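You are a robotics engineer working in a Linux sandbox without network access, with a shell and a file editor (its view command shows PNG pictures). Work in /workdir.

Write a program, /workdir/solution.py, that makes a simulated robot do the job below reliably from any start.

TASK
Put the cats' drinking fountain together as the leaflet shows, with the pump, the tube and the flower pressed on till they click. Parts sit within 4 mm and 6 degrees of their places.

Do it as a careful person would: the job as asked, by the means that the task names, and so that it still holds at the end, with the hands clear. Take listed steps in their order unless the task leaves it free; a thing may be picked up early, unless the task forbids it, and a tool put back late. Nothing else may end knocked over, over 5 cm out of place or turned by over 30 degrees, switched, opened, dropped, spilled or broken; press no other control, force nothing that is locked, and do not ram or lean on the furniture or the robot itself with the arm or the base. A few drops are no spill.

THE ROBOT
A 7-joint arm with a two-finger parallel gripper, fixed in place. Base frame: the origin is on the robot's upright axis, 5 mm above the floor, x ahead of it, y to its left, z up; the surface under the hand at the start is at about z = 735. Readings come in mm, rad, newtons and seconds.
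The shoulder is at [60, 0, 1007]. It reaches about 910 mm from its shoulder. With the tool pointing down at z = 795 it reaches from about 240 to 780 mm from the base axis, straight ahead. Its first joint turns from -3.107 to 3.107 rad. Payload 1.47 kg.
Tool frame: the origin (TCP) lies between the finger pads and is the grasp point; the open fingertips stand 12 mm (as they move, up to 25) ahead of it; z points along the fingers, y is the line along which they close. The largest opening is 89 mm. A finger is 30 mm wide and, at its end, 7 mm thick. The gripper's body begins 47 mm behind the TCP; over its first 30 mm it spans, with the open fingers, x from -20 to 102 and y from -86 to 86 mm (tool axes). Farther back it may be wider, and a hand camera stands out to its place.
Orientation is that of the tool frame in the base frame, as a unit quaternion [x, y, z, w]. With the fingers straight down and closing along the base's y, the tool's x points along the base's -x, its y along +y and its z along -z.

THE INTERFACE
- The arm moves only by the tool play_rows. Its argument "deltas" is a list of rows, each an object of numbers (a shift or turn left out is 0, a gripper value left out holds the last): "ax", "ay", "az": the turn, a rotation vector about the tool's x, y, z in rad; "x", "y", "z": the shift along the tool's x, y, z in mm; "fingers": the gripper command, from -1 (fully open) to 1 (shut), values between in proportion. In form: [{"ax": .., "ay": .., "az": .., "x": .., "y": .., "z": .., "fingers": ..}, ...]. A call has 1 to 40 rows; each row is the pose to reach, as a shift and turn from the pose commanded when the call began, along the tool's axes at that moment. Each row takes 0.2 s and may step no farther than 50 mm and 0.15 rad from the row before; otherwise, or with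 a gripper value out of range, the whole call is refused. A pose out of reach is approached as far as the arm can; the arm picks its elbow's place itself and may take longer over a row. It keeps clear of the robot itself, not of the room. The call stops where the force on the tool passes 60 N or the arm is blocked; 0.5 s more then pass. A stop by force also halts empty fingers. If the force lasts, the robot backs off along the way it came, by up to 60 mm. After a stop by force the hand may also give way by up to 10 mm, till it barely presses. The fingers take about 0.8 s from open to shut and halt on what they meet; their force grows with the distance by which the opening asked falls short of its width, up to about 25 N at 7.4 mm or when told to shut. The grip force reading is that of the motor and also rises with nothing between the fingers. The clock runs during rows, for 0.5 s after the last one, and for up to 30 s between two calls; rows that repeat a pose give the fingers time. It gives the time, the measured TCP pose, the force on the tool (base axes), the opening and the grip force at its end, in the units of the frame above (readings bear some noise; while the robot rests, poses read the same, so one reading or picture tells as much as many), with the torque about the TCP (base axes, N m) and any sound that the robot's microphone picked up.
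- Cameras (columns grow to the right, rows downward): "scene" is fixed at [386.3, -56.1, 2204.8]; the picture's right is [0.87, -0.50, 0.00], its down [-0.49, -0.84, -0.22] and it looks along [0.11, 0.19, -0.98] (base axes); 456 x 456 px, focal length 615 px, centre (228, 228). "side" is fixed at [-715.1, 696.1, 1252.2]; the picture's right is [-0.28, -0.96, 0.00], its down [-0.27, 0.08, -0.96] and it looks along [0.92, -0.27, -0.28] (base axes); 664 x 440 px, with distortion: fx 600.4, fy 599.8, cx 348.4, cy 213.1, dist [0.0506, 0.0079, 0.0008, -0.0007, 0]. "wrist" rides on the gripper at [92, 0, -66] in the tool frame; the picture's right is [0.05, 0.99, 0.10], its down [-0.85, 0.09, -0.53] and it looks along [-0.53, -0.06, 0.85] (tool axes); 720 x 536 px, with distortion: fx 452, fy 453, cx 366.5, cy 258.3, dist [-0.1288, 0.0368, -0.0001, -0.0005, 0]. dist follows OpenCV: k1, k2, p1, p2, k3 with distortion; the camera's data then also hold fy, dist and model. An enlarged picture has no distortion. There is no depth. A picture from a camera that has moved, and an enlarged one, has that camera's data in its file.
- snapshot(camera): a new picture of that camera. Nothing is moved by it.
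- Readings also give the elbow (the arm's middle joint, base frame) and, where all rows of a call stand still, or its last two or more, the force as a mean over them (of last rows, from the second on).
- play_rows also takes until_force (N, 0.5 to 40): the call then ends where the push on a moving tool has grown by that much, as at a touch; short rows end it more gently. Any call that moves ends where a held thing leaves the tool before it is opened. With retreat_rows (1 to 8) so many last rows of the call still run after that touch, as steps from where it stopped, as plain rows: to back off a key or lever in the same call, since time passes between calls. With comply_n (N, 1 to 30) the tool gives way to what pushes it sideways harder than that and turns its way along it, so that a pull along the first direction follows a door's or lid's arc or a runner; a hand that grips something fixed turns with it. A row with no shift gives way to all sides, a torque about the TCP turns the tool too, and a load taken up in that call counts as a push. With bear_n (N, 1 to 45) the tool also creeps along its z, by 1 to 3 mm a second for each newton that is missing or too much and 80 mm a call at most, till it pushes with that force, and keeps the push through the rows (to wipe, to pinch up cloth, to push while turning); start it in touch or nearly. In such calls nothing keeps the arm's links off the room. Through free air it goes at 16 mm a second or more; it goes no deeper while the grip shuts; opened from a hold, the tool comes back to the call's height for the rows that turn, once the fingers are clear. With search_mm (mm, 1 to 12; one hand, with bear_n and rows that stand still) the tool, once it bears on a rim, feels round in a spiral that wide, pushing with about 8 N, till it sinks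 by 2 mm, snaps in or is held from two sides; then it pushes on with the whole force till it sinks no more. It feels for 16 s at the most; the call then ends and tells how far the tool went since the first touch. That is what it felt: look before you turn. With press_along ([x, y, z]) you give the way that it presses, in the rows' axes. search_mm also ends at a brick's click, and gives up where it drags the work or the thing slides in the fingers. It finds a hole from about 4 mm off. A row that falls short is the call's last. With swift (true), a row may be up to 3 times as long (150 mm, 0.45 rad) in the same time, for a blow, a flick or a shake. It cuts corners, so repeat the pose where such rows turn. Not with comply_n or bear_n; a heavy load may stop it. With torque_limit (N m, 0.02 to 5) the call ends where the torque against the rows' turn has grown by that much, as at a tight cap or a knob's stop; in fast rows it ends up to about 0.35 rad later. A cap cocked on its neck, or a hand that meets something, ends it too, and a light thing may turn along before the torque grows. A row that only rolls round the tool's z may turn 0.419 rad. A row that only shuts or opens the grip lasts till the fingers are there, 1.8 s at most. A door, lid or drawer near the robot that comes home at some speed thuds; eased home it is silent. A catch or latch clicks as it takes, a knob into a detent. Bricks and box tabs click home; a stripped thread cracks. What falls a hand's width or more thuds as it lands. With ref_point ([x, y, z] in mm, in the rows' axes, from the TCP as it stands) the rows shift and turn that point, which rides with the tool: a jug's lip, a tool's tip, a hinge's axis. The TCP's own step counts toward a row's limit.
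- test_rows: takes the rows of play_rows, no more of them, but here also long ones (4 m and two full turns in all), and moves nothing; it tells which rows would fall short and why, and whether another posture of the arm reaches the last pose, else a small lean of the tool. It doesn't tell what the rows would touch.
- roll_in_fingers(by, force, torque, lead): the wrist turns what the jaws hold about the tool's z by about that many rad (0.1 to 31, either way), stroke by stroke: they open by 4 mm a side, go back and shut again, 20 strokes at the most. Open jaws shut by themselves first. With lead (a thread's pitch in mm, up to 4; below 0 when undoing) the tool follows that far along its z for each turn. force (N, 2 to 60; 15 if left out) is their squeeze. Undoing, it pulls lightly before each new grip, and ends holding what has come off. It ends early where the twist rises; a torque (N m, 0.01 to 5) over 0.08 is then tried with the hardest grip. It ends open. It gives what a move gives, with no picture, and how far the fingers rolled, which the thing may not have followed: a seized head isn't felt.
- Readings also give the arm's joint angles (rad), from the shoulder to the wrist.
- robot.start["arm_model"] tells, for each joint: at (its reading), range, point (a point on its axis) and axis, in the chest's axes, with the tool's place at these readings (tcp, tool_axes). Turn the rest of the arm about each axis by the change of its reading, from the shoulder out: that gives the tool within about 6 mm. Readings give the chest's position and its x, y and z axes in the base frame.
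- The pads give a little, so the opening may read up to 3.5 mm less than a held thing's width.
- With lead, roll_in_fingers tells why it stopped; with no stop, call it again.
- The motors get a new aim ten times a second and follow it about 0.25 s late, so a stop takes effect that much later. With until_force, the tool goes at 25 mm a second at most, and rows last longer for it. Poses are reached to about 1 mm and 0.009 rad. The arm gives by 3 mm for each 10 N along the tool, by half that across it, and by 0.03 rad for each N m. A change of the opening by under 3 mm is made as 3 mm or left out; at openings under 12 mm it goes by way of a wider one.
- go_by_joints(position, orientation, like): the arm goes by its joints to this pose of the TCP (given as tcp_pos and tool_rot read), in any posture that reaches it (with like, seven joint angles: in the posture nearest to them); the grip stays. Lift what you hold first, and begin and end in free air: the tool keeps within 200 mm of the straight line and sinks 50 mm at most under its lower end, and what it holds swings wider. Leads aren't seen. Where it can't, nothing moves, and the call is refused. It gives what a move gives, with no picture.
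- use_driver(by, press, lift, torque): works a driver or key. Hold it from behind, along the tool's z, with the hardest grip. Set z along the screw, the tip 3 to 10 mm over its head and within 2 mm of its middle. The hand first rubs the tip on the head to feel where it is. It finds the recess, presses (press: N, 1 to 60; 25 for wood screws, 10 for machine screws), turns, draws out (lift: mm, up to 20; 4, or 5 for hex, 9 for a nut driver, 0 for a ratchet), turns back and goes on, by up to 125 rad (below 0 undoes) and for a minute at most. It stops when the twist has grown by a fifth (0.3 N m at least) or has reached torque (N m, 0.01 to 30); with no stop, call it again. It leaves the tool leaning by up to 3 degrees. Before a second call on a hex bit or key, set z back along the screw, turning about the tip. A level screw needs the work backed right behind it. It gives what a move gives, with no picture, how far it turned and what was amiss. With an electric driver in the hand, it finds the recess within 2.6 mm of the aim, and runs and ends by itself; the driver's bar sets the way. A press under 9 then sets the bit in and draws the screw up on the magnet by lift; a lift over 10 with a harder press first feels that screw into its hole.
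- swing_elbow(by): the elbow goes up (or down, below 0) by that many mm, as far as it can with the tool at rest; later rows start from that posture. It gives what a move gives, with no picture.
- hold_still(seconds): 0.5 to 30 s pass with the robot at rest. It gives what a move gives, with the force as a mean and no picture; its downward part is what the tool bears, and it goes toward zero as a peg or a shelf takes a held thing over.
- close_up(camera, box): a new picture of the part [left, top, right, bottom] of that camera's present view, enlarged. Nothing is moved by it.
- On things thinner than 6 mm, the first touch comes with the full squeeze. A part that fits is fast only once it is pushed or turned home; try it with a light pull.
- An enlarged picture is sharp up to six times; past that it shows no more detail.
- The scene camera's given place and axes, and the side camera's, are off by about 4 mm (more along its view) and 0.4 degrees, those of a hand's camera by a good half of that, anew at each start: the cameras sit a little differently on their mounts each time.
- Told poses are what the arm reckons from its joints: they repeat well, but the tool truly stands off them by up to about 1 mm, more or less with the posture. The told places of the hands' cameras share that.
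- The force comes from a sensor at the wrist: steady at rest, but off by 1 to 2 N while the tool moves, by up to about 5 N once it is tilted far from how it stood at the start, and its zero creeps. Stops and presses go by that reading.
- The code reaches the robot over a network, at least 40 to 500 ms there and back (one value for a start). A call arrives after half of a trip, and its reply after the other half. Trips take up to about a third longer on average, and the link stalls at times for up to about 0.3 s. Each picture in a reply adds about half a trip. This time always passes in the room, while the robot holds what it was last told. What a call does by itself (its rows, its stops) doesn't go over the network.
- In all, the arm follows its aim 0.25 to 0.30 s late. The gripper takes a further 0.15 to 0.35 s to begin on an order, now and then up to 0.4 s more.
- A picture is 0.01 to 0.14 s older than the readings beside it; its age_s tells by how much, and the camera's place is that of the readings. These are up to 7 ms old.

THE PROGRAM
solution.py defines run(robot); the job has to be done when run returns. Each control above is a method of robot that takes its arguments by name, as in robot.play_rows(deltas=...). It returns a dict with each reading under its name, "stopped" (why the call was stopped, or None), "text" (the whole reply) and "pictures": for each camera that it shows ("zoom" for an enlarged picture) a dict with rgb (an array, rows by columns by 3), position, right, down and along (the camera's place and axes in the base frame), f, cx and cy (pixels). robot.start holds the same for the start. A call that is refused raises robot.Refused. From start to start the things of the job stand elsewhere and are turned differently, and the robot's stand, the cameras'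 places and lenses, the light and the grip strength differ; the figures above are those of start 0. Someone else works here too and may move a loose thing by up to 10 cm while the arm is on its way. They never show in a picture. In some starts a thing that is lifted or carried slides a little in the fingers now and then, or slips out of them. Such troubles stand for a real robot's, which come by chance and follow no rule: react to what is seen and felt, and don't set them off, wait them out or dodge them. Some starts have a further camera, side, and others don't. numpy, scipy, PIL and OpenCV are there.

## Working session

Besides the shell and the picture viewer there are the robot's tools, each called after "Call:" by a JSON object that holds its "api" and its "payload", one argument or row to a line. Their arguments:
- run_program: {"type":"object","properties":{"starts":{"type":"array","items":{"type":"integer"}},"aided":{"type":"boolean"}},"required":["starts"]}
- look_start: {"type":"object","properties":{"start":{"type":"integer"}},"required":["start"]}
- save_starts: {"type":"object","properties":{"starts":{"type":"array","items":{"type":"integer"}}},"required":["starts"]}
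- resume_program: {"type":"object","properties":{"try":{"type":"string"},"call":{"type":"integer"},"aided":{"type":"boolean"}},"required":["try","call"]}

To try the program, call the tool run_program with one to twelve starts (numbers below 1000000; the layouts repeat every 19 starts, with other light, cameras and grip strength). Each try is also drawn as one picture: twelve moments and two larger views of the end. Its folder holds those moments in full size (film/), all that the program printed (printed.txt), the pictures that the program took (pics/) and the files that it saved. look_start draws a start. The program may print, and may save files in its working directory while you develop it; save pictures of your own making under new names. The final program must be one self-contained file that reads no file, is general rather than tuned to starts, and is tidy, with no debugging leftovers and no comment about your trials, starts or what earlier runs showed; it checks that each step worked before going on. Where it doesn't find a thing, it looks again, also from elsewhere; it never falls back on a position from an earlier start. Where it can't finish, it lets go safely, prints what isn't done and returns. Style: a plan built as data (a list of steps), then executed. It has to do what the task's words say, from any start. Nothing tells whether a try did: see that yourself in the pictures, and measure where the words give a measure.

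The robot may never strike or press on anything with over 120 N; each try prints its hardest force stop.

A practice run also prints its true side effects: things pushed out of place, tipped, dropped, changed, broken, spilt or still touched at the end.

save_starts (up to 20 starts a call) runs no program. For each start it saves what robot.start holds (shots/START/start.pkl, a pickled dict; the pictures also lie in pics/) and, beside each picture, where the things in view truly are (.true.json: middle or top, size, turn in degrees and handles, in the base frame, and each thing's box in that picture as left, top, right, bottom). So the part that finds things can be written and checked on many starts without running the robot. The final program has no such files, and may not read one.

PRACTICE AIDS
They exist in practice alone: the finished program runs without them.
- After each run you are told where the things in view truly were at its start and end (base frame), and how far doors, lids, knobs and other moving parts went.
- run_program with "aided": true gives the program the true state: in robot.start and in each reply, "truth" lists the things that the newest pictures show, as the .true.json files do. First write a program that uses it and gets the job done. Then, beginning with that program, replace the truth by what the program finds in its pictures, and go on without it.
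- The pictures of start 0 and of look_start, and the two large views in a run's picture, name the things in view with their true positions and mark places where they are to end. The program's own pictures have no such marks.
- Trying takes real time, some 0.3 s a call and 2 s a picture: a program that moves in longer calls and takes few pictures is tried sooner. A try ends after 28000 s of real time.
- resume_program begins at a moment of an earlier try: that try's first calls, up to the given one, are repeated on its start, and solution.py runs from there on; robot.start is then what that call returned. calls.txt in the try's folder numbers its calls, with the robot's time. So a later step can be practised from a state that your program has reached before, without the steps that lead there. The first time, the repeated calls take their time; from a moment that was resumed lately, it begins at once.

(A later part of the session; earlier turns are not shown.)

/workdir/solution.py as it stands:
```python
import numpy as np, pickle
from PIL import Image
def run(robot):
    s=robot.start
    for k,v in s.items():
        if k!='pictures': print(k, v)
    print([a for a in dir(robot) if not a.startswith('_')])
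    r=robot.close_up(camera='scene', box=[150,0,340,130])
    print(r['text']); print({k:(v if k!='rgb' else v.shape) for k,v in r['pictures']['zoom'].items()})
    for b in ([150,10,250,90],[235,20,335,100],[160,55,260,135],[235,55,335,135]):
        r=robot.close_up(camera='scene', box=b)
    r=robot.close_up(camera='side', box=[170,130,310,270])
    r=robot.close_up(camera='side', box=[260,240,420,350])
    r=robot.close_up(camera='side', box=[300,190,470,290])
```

View /workdir/pics/all0.png

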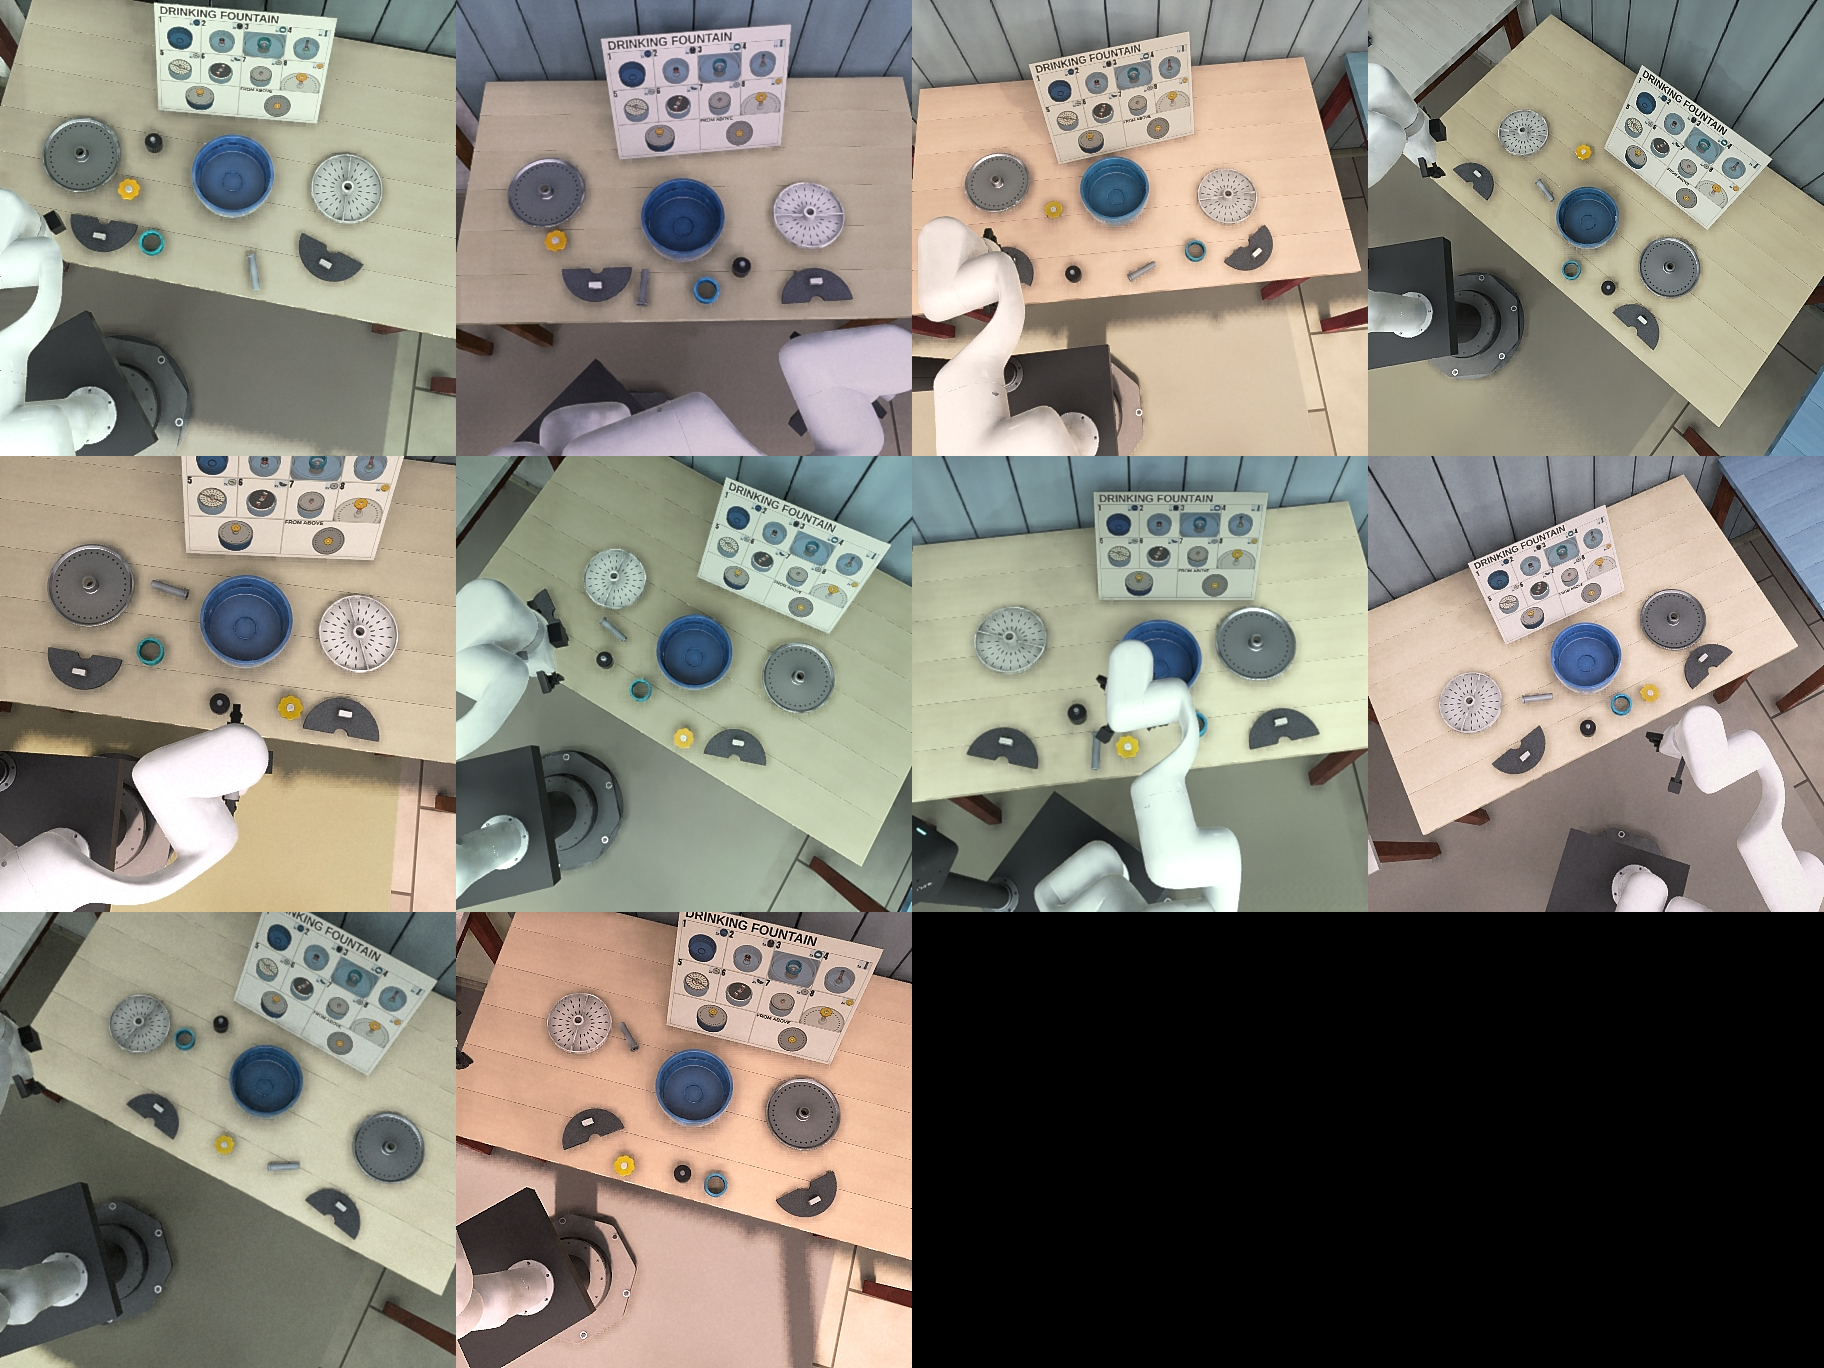

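View /workdir/pics/all1.png

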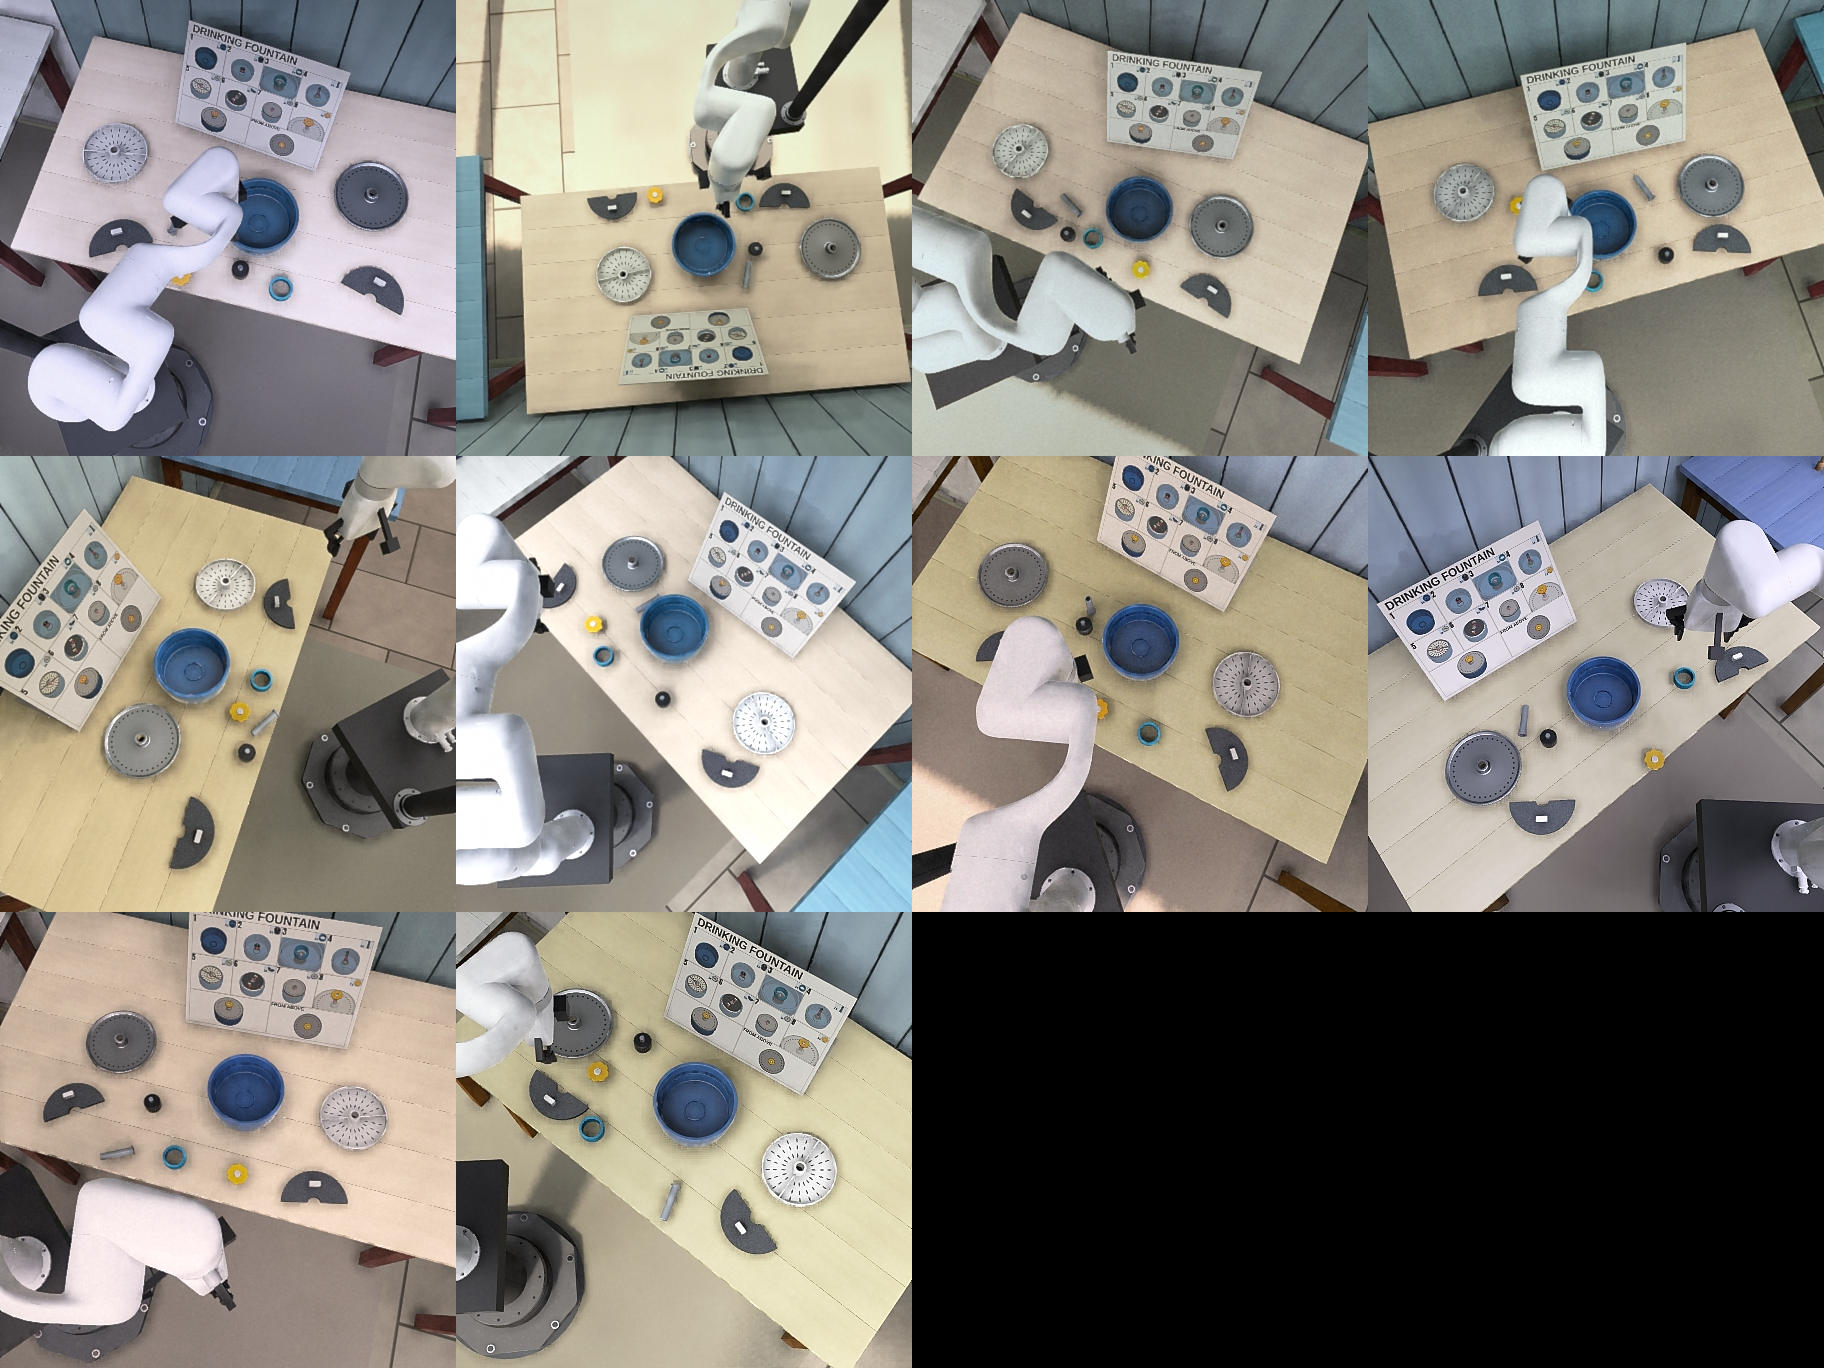

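```bash
cd /workdir; python3 -c "
from PIL import Image
W=Image.new('RGB',(1400,1000))
for i,k in enumerate((6,7,8)):
    im=Image.open(f'runs/002_start0/pics/00{k}_zoom.png'); print(im.size)
    W.paste(im,((i%2)*700,(i//2)*500))
W.save('pics/a.png')
import json,numpy as np
for i in range(19):
    T=json.load(open(f'shots/{i}/pics/000_scene.true.json'))['things']+json.load(open(f'shots/{i}/pics/000_side.true.json'))['things']
    D={(t['name'],tuple(t['centre'])):t for t in T}
    print(i,[(t['name'].split()[-1][:4],int(np.hypot(t['centre'][0]-60,t['centre'][1])),int(np.degrees(np.arctan2(t['centre'][1],t['centre'][0]-60)))) for t in D.values()])
"

```

```text
(664, 441)
(664, 441)
(664, 441)
0 [('bowl', 646, 29), ('slee', 420, 41), ('bask', 814, 11), ('filt', 419, 58), ('filt', 655, 2), ('dish', 626, 64), ('pump', 667, 48), ('tube', 502, 10), ('spou', 536, 51)]
1 [('bowl', 568, 31), ('slee', 422, 18), ('bask', 740, 6), ('filt', 410, 56), ('filt', 601, -4), ('dish', 696, 63), ('pump', 516, 12), ('tube', 392, 39), ('spou', 547, 65)]
2 [('bowl', 644, 75), ('slee', 569, 49), ('bask', 761, 50), ('filt', 484, 107), ('filt', 671, 38), ('dish', 731, 104), ('pump', 408, 86), ('tube', 450, 61), ('spou', 598, 91)]
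3 [('bowl', 573, 19), ('slee', 472, 6), ('bask', 648, 53), ('filt', 452, 60), ('filt', 656, -11), ('dish', 756, 0), ('pump', 568, -2), ('tube', 528, 36), ('spou', 701, 36)]
4 [('bowl', 639, 55), ('slee', 482, 72), ('bask', 815, 40), ('filt', 405, 90), ('filt', 681, 30), ('dish', 607, 90), ('pump', 469, 48), ('tube', 635, 73), ('spou', 585, 36)]
5 [('bowl', 660, 31), ('slee', 500, 35), ('bask', 730, 56), ('filt', 571, 70), ('filt', 625, 9), ('dish', 847, 15), ('pump', 512, 49), ('tube', 595, 51), ('spou', 509, 16)]
6 [('bowl', 536, 20), ('slee', 429, 3), ('bask', 651, 57), ('filt', 399, 71), ('filt', 571, -15), ('dish', 707, 1), ('pump', 400, 44), ('tube', 301, 38), ('spou', 312, 23)]
7 [('bowl', 660, 28), ('slee', 514, 20), ('bask', 708, 59), ('filt', 478, 57), ('filt', 691, -2), ('dish', 803, 7), ('pump', 459, 33), ('tube', 604, 44), ('spou', 548, 11)]
8 [('bowl', 693, 25), ('slee', 676, 46), ('bask', 677, 57), ('filt', 475, 43), ('filt', 700, -4), ('dish', 872, 3), ('pump', 758, 41), ('tube', 609, 8), ('spou', 513, 21)]
9 [('bowl', 620, 20), ('slee', 510, -1), ('bask', 678, 51), ('filt', 417, 41), ('filt', 717, -13), ('dish', 795, 2), ('pump', 455, 6), ('tube', 672, 40), ('spou', 365, 22)]
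10 [('bowl', 551, 28), ('slee', 462, 8), ('bask', 661, 72), ('filt', 411, 73), ('filt', 700, -2), ('dish', 832, 14), ('pump', 413, 23), ('tube', 462, 51), ('spou', 311, 42)]
11 [('bowl', 623, 69), ('slee', 460, 83), ('bask', 811, 52), ('filt', 458, 100), ('filt', 651, 39), ('dish', 682, 107), ('pump', 622, 85), ('tube', 706, 83), ('spou', 531, 48)]
12 [('bowl', 568, 15), ('slee', 413, 20), ('bask', 570, 60), ('filt', 376, 50), ('filt', 660, -12), ('dish', 758, 1), ('pump', 372, 29), ('tube', 453, 35), ('spou', 482, 0)]
13 [('bowl', 566, 24), ('slee', 415, 23), ('bask', 727, 58), ('filt', 442, 55), ('filt', 697, -5), ('dish', 811, 3), ('pump', 559, 3), ('tube', 722, 16), ('spou', 635, 46)]
14 [('bowl', 634, 50), ('slee', 448, 49), ('bask', 675, 24), ('filt', 666, 88), ('filt', 516, 20), ('dish', 749, 67), ('pump', 488, 73), ('tube', 432, 64), ('spou', 496, 61)]
15 [('bowl', 642, 61), ('slee', 509, 80), ('bask', 618, 27), ('filt', 737, 94), ('filt', 460, 18), ('dish', 834, 77), ('pump', 445, 54), ('tube', 707, 71), ('spou', 606, 84)]
16 [('bowl', 615, 54), ('slee', 414, 44), ('bask', 657, 29), ('filt', 627, 87), ('filt', 502, 20), ('dish', 815, 83), ('pump', 649, 68), ('tube', 697, 67), ('spou', 434, 62)]
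17 [('bowl', 573, 52), ('slee', 481, 30), ('bask', 718, 24), ('filt', 589, 85), ('filt', 487, 11), ('dish', 756, 78), ('pump', 633, 68), ('tube', 712, 66), ('spou', 378, 60)]
18 [('bowl', 634, 3), ('slee', 410, 1), ('bask', 832, -10), ('filt', 405, 45), ('filt', 676, -20), ('dish', 583, 36), ('pump', 468, 19), ('tube', 319, 17), ('spou', 516, -12)]
```

View /workdir/pics/a.png

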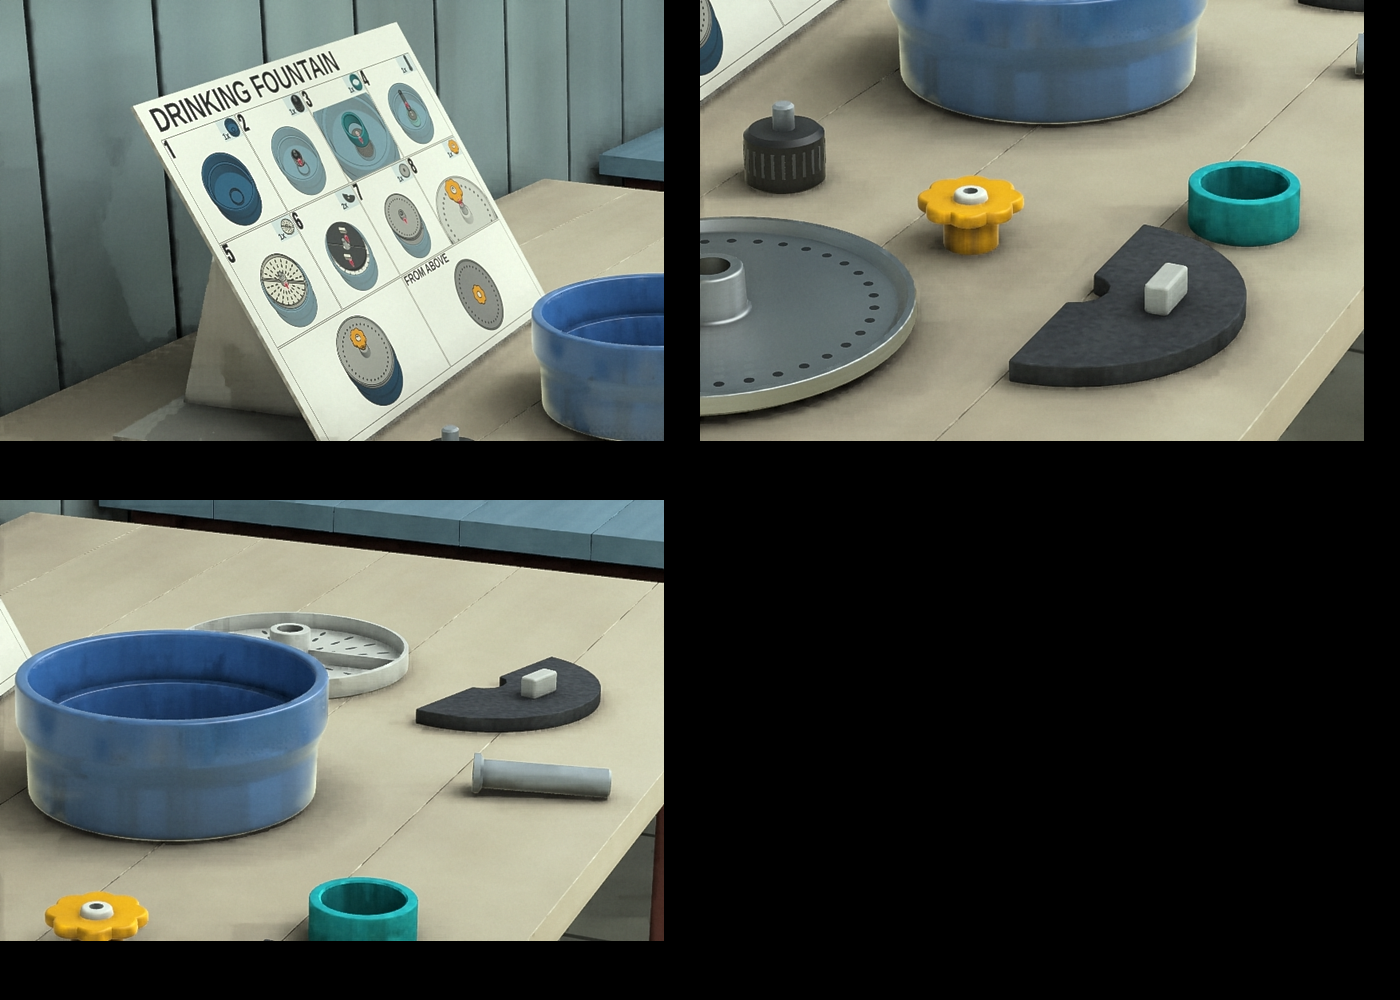

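View /workdir/runs/002_start0/film.png

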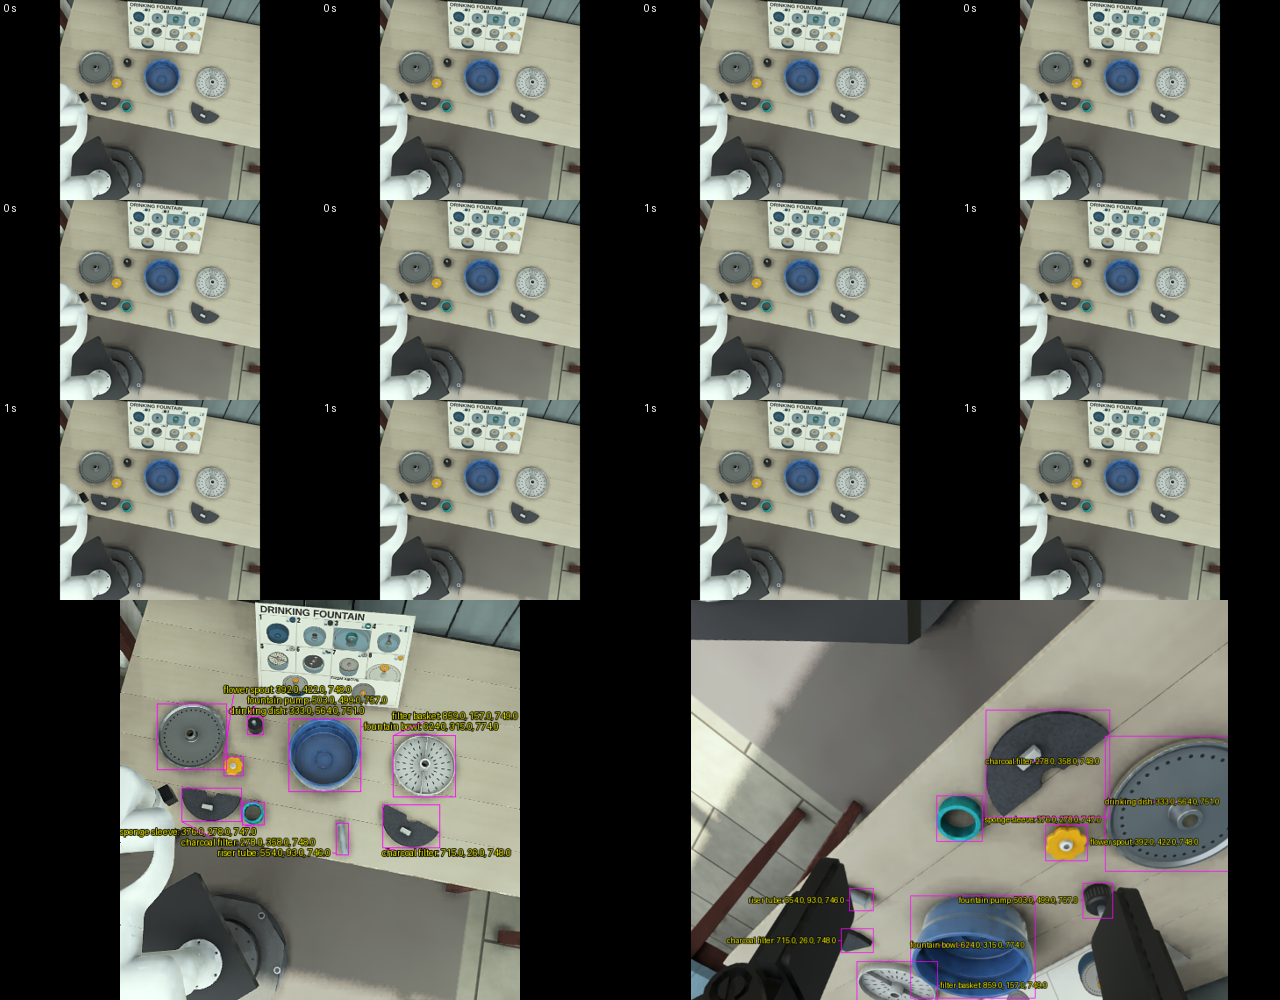

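```bash
mkdir -p /workdir/dev; cd /workdir; cat > dev/base0.py <<'E'
import numpy as np, pickle, time
from scipy.spatial.transform import Rotation as Rot
def down(yaw, tilt=0.0):
    """tool down; yaw = azimuth the camera looks along (tool -x); tilt leans fingers toward that azimuth"""
    return (Rot.from_euler('z',yaw)*Rot.from_euler('y',np.pi-tilt)).as_matrix()
class Arm:
    def __init__(s, robot):
        s.robot=robot; s.r=robot.start; s.log=[]
    @property
    def p(s): return np.array(s.r['tcp_pos'],float)
    @property
    def R(s): return Rot.from_quat(s.r['tool_rot']).as_matrix()
    def play(s, rows, **kw):
        t=time.time()
        s.r=s.robot.play_rows(deltas=rows, **kw)
        r=s.r
        extra=[l for l in r['text'].split('\n') if l.split(':')[0] not in ('t','tcp_pos','tool_rot','wrist_force','wrist_torque','gripper_width','finger_force','joint angles','elbow','chest position','chest axes')]
        print('  t',r['t'],len(rows),r['tcp_pos'],'F',r['wrist_force'],'T',r['wrist_torque'],'w',r['gripper_width'],r['finger_force'],r['stopped'],extra,list(r.get('pictures',{})))
        return r
    def move(s,p,R=None,step=40,astep=0.13,fingers=None,hold=0,**kw):
        R=s.R if R is None else R
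        d=s.R.T@(np.array(p,float)-s.p); w=Rot.from_matrix(s.R.T@R).as_rotvec()
        n=int(max(1,np.ceil(np.linalg.norm(d)/step),np.ceil(np.linalg.norm(w)/astep)))
        rows=[]
        for k in list(range(1,n+1))+[n]*hold:
            row=dict(zip(('x','y','z','ax','ay','az'),map(float,np.r_[d,w]*k/n)))
            if fingers is not None: row['fingers']=fingers
            rows.append(row)
        r=s.play(rows[:40],**kw)
        if len(rows)>40 and not r['stopped']: return s.move(p,R,step,astep,fingers,hold,**kw)
        print('     err',np.round(s.p-p,2),np.round(Rot.from_matrix(s.R@R.T).as_rotvec(),4))
        return r
    def grip(s,w):
        return s.play([{'fingers':float(np.clip(1-2*w/89,-1,1))}])
    def snap(s,cam='wrist',tag=''):
        r=s.robot.snapshot(camera=cam)
        s.log.append(dict(tag=tag,cam=cam,pic=r['pictures'][cam],p=s.p,R=s.R,q=s.r['joint angles'],truth=r.get('truth')))
        return r
    def zoom(s,cam,P,half,tag=''):
        c=s.robot.start['pictures'][cam] if cam!='wrist' else [l for l in s.log if l['cam']=='wrist'][-1]['pic']
        d=np.array(P)-c['position']; z=d@c['along']
        u=c['cx']+c['f']*(d@c['right'])/z; v=c['cy']+c['f']*(d@c['down'])/z; h=c['f']*half/z
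        H,W=c['rgb'].shape[:2]
        r=s.robot.close_up(camera=cam,box=[int(max(0,u-h*W/H)),int(max(0,v-h)),int(min(W,u+h*W/H)),int(min(H,v+h))])
        s.log.append(dict(tag=tag,cam=cam+'zoom',pic=r['pictures']['zoom'],p=s.p,R=s.R,truth=r.get('truth')))
        return r
    def save(s): pickle.dump(s.log,open('log.pkl','wb'))
E
cat dev/base0.py - > solution.py <<'E'
def run(robot):
    a=Arm(robot)
    T={t['name']:t for t in robot.start['truth']}
    for name in ('fountain bowl','fountain pump','drinking dish','flower spout','sponge sleeve','riser tube','charcoal filter','filter basket'):
        t=T[name]; c=np.array(t['centre']); az=np.arctan2(c[1],c[0]-60)
        big=t['size'][0]>100
        for tilt in (-0.15,0.5):
            R=down(az,tilt)
            P=c-R@np.array([10 if big else 20,0,160 if big else 110])
            if np.hypot(P[0]-60,P[1])>670 and tilt<0: 
                P[:2]=[60,0]+(P[:2]-[60,0])*660/np.hypot(P[0]-60,P[1])
            a.move([P[0],P[1],930],R)
            P[2]=max(P[2],880)
            a.move(P,R); a.move(P,R)
            t0=time.time()
            r=a.snap('wrist',name)
            a.zoom('wrist',c,max(t['size'])*0.6,name)
            print(name,time.time()-t0)
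    print(r['text'], r.keys(), a.r['text'], a.r.keys())
    for w in (60,40,20,10,0,89):
        a.grip(w); a.snap('wrist',f'grip{w}')
    a.save()
E
```

```text
(no output)
```

Call:
{"api": "run_program", "payload": {
  "starts": [12],
  "aided": true
}}

```text
start 12: the program ran to its end; ended at 87 s after 92 calls; force stops 0; side effects: none; picture: runs/003_start12/film.png
truly, at the start (base frame, mm): fountain bowl middle [607.0, 156.0, 769.0], turned -53.0 degrees; sponge sleeve middle [448.0, 142.0, 742.0], turned 59.0 degrees; filter basket middle [345.0, 494.0, 744.0], turned 28.0 degrees; charcoal filter middle [297.0, 292.0, 743.0], turned 119.0 degrees; charcoal filter middle [705.0, -142.0, 743.0], turned -58.0 degrees; drinking dish middle [818.0, 19.0, 746.0], turned 16.0 degrees; fountain pump middle [384.0, 183.0, 752.0], turned -119.0 degrees; riser tube middle [427.0, 266.0, 741.0], turned 109.0 degrees; flower spout middle [542.0, -3.0, 744.0], turned -61.0 degrees
truly, at the end (base frame, mm): fountain bowl middle [607.0, 156.0, 769.0], turned -53.0 degrees; sponge sleeve middle [448.0, 142.0, 742.0], turned 59.0 degrees; filter basket middle [345.0, 494.0, 744.0], turned 28.0 degrees; charcoal filter middle [297.0, 292.0, 743.0], turned 119.0 degrees; charcoal filter middle [705.0, -142.0, 743.0], turned -58.0 degrees; drinking dish middle [818.0, 19.0, 746.0], turned 16.0 degrees; fountain pump middle [384.0, 183.0, 752.0], turned -119.0 degrees; riser tube middle [427.0, 266.0, 741.0], turned 109.0 degrees; flower spout middle [542.0, -3.0, 744.0], turned -61.0 degrees
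3, -0.1] T [0.06, 0.03, 0.03] w 88.8 0.0 None ["joints allow a turn about the tool's z of: [0.524, -5.76]"] []
     err [0.15 0.54 1.  ] [-0.003   0.001   0.0024]
  t 76.5 2 [311.4, 434.6, 888.7] F [0.3, -0.5, 0.2] T [0.06, 0.05, 0.04] w 88.8 0.0 None ["joints allow a turn about the tool's z of: [0.698, -6.283]"] []
     err [ 0.35 -0.56 -0.51] [-0.003   0.001   0.0024]
  t 77.4 1 [310.6, 435.3, 888.9] F [0.3, -0.5, 0.2] T [0.06, 0.05, 0.04] w 88.8 0.1 None ["joints allow a turn about the tool's z of: [0.698, -6.283]"] []
     err [-0.45  0.14 -0.31] [-0.003   0.001   0.0024]
filter basket 1.075796127319336
taken dict_keys(['stopped', 'text', 'taken', 'truth', 'pictures']) t: 77.4
tcp_pos: [310.6, 435.3, 888.9]
tool_rot: [-0.486, 0.839, 0.123, 0.213]
wrist_force: [0.3, -0.5, 0.2]
wrist_torque: [0.06, 0.05, 0.04]
gripper_width: 88.8
finger_force: 0.1
joint angles: [2.611, 0.271, -1.484, 2.442, 0.874, 0.258, 2.484]
elbow: [14.9, 86.9, 1288.1]
joints allow a turn about the tool's z of: [0.698, -6.283]
chest position: [-0.1, -0.0, 1006.8]
chest axes: [[1.0, 0.0, 0.0], [0.0, 1.0, 0.0], [0.0, 0.0, 1.0]] dict_keys(['stopped', 'text', 't', 'tcp_pos', 'tool_rot', 'wrist_force', 'wrist_torque', 'gripper_width', 'finger_force', 'joint angles', 'elbow', "joints allow a turn about the tool's z of", 'chest position', 'chest axes', 'truth', 'pictures'])
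  t 79.2 1 [310.9, 435.1, 889.0] F [0.4, -0.4, 0.1] T [0.06, 0.06, 0.05] w 60.0 0.1 None ['mean force: [0.42, -0.33, 0.09]', "joints allow a turn about the tool's z of: [0.698, -6.283]"] []
  t 80.9 1 [310.9, 435.1, 889.0] F [0.4, -0.3, 0.1] T [0.04, 0.06, 0.04] w 40.0 0.1 None ['mean force: [0.46, -0.41, 0.06]', "joints allow a turn about the tool's z of: [0.698, -6.283]"] []
  t 82.3 1 [310.8, 435.1, 889.0] F [0.4, -0.3, 0.0] T [0.05, 0.05, 0.04] w 20.0 0.1 None ['mean force: [0.45, -0.41, 0.08]', "joints allow a turn about the tool's z of: [0.698, -6.283]"] []
  t 83.8 1 [310.8, 435.1, 889.0] F [0.5, -0.4, 0.1] T [0.05, 0.07, 0.05] w 9.9 0.0 None ['mean force: [0.46, -0.41, 0.06]', "joints allow a turn about the tool's z of: [0.698, -6.283]"] []
  t 85.2 1 [310.8, 435.1, 889.0] F [0.4, -0.4, 0.1] T [0.05, 0.06, 0.04] w 0.0 22.6 None ['mean force: [0.46, -0.41, 0.05]', "joints allow a turn about the tool's z of: [0.698, -6.283]"] []
  t 87.3 1 [310.8, 435.1, 889.0] F [0.5, -0.3, 0.1] T [0.05, 0.07, 0.05] w 88.8 0.0 None ['mean force: [0.47, -0.39, 0.05]', "joints allow a turn about the tool's z of: [0.698, -6.283]"] []
```

```bash
cd /workdir; ls runs/003_start12; cut -c1-110 runs/003_start12/printed.txt | head -40; cat > dev/sheet.py <<'E'
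import sys, numpy as np
from PIL import Image
def sheet(ims, out, cols=3, w=None):
    ims=[Image.open(i).convert('RGB') if isinstance(i,str) else (Image.fromarray(i) if isinstance(i,np.ndarray) else i) for i in ims]
    if w: ims=[i.resize((w,int(i.size[1]*w/i.size[0])),Image.LANCZOS) for i in ims]
    W=max(i.size[0] for i in ims); H=max(i.size[1] for i in ims)
    S=Image.new('RGB',(W*min(cols,len(ims)),H*((len(ims)+cols-1)//cols)))
    for k,i in enumerate(ims): S.paste(i,(k%cols*W,k//cols*H))
    S.save(out)
if __name__=='__main__':
    sheet(sys.argv[4:],sys.argv[1],int(sys.argv[2]),int(sys.argv[3]) or None)
E
python3 -c "
import pickle,sys
sys.path.insert(0,'dev')
from sheet import sheet
L=pickle.load(open('runs/003_start12/log.pkl','rb'))
sheet([l['pic']['rgb'] for l in L if l['cam']=='wristzoom'],'pics/a.png',4,480)
sheet([l['pic']['rgb'] for l in L if l['tag'].startswith('grip')],'pics/b.png',3,480)
print([(l['tag'],l['q']) for l in L if l['cam']=='wrist'])
"
```

```text
calls.txt
film
film.png
log.pkl
pics
printed.txt
solution.py
  t 2.4 9 [639.9, 164.7, 930.3] F [-0.1, -0.2, 0.1] T [0.02, -0.03, 0.0] w 88.8 0.1 None ["joints allow a turn
     err [ 0.4  -0.57  0.3 ] [-0.0033 -0.0009 -0.002 ]
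  t 3.3 1 [638.7, 165.6, 925.5] F [0.0, -0.1, 0.2] T [0.02, 0.0, 0.0] w 88.8 0.0 None ["joints allow a turn ab
     err [-0.8   0.33 -0.21] [ 0.0009 -0.0024 -0.0023]
  t 4.2 1 [639.6, 165.4, 925.4] F [0.0, -0.1, -0.1] T [0.01, 0.01, -0.01] w 88.8 0.0 None ["joints allow a tur
     err [ 0.1   0.13 -0.31] [0.0045 0.0063 0.0075]
fountain bowl 1.2078003883361816
  t 6.6 6 [541.6, 137.5, 929.8] F [0.0, -0.3, 0.1] T [0.06, 0.01, 0.02] w 88.8 0.0 None ["joints allow a turn 
     err [-0.07  0.13 -0.2 ] [ 0.0011 -0.004  -0.0042]
  t 7.4 1 [542.2, 137.6, 914.2] F [0.0, -0.3, 0.0] T [0.04, -0.01, 0.02] w 88.8 0.1 None ["joints allow a turn
     err [ 0.53  0.23 -0.01] [ 0.0023 -0.0019 -0.0018]
  t 8.3 1 [541.4, 137.6, 914.8] F [0.2, -0.3, -0.2] T [0.05, 0.02, 0.02] w 88.8 0.1 None ["joints allow a turn
     err [-0.27  0.23  0.59] [-0.0068  0.0032  0.0063]
fountain bowl 1.0771043300628662
  t 10.5 6 [415.6, 201.5, 929.3] F [0.0, -0.6, 0.4] T [0.09, 0.0, -0.01] w 88.8 0.1 None ["joints allow a turn
     err [ 0.07  0.69 -0.7 ] [ 0.0013 -0.0048 -0.0012]
  t 11.7 2 [415.1, 199.9, 879.7] F [0.1, -0.2, 0.0] T [0.02, 0.01, -0.01] w 88.8 0.1 None ["joints allow a tur
     err [-0.43 -0.91 -0.3 ] [ 0.001   0.0033 -0.0035]
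  t 12.5 1 [415.9, 200.7, 881.2] F [0.1, -0.1, 0.1] T [0.01, 0.0, 0.0] w 88.8 0.1 None ["joints allow a turn a
     err [ 0.37 -0.11  1.2 ] [ 0.0012  0.0035 -0.001 ]
fountain pump 1.0387120246887207
  t 15.6 6 [353.6, 166.2, 929.6] F [0.1, -0.1, -0.4] T [0.03, -0.01, 0.01] w 88.8 0.0 None ["joints allow a tu
     err [ 0.24  0.5  -0.4 ] [ 0.0027 -0.0033  0.0021]
  t 16.6 2 [353.0, 165.4, 879.2] F [0.3, -0.2, 0.1] T [0.03, 0.05, 0.02] w 88.8 0.0 None ["joints allow a turn
     err [-0.36 -0.3  -0.8 ] [ 0.0002 -0.0014  0.0012]
  t 17.5 1 [352.9, 165.3, 880.3] F [0.3, 0.0, 0.3] T [0.0, 0.05, 0.01] w 88.8 0.1 None ["joints allow a turn a
     err [-0.46 -0.4   0.3 ] [ 0.0002 -0.0014  0.0012]
fountain pump 1.2040438652038574
  t 21.1 10 [720.1, 18.0, 929.7] F [-0.1, 0.4, 0.6] T [-0.06, 0.0, 0.02] w 88.8 0.1 None ["joints allow a turn
     err [ 0.31  1.46 -0.3 ] [-0.0064  0.0041 -0.0025]
  t 22.1 1 [719.6, 15.2, 902.6] F [0.1, -0.2, -0.5] T [0.02, 0.02, -0.01] w 88.8 0.0 None ["joints allow a tur
     err [-0.19 -1.34 -0.11] [ 0.0016  0.0042 -0.0031]
  t 23.0 1 [719.8, 15.9, 902.4] F [0.0, 0.1, 0.1] T [-0.01, 0.0, 0.0] w 88.8 0.1 None ["joints allow a turn ab
     err [ 0.01 -0.64 -0.31] [-0.0015 -0.0038  0.0072]
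drinking dish 1.1581099033355713
  t 25.0 5 [750.2, 18.2, 930.5] F [-0.1, -0.5, 0.1] T [0.07, 0.0, 0.03] w 88.8 0.1 None ["joints allow a turn 
     err [0.11 0.9  0.5 ] [ 0.0057 -0.001   0.0012]
  t 26.0 1 [749.9, 16.3, 891.0] F [0.1, 0.0, -0.3] T [0.0, 0.01, 0.0] w 88.8 0.2 None ["joints allow a turn ab
     err [-0.19 -1.   -0.21] [-0.0055  0.0008 -0.0037]
  t 26.8 1 [750.0, 17.3, 891.3] F [0.0, -0.3, 0.2] T [0.04, 0.01, 0.02] w 88.8 0.1 None ["joints allow a turn 
[('fountain bowl', [-2.199, -1.033, 1.845, 1.189, 0.911, 1.688, 2.69]), ('fountain bowl', [-1.255, -0.866, 1.435, 2.365, 1.381, 0.815, 2.22]), ('fountain pump', [-1.203, -0.878, 1.485, 2.182, 0.841, 1.374, 2.484]), ('fountain pump', [-0.007, -0.719, 0.77, 2.978, 1.112, 0.408, 2.398]), ('drinking dish', [0.195, 0.998, -0.438, 0.744, 0.347, 1.599, 3.014]), ('drinking dish', [0.408, 0.578, -0.429, 1.723, 0.501, 0.414, 2.803]), ('flower spout', [0.501, 0.426, -0.585, 1.794, 0.244, 1.155, 2.974]), ('flower spout', [1.817, 0.663, -1.744, 2.567, 1.374, 0.559, 2.171]), ('sponge sleeve', [1.614, 0.763, -1.489, 2.042, 0.752, 1.311, 2.578]), ('sponge sleeve', [2.103, 1.93, -1.873, 2.812, 1.838, 1.726, 2.229]), ('riser tube', [1.689, 1.538, -1.859, 1.82, 1.353, 1.944, 2.323]), ('riser tube', [2.752, 0.487, -1.972, 2.69, 1.239, 0.36, 2.241]), ('charcoal filter', [0.086, 1.105, -0.876, 0.717, 0.719, 1.679, 2.915]), ('charcoal filter', [0.845, 0.552, -1.096, 2.08, 1.068, 0.469, 2.403]), ('filter basket', [1.628, 0.873, -0.965, 1.262, 0.651, 1.489, 2.803]), ('filter basket', [2.611, 0.271, -1.484, 2.442, 0.874, 0.258, 2.484]), ('grip60', [2.613, 0.269, -1.484, 2.445, 0.88, 0.25, 2.484]), ('grip40', [2.613, 0.269, -1.484, 2.445, 0.88, 0.25, 2.484]), ('grip20', [2.613, 0.269, -1.484, 2.445, 0.88, 0.25, 2.484]), ('grip10', [2.613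, 0.269, -1.482, 2.445, 0.88, 0.25, 2.484]), ('grip0', [2.613, 0.269, -1.484, 2.445, 0.88, 0.25, 2.484]), ('grip89', [2.613, 0.269, -1.482, 2.445, 0.88, 0.25, 2.484])]
```

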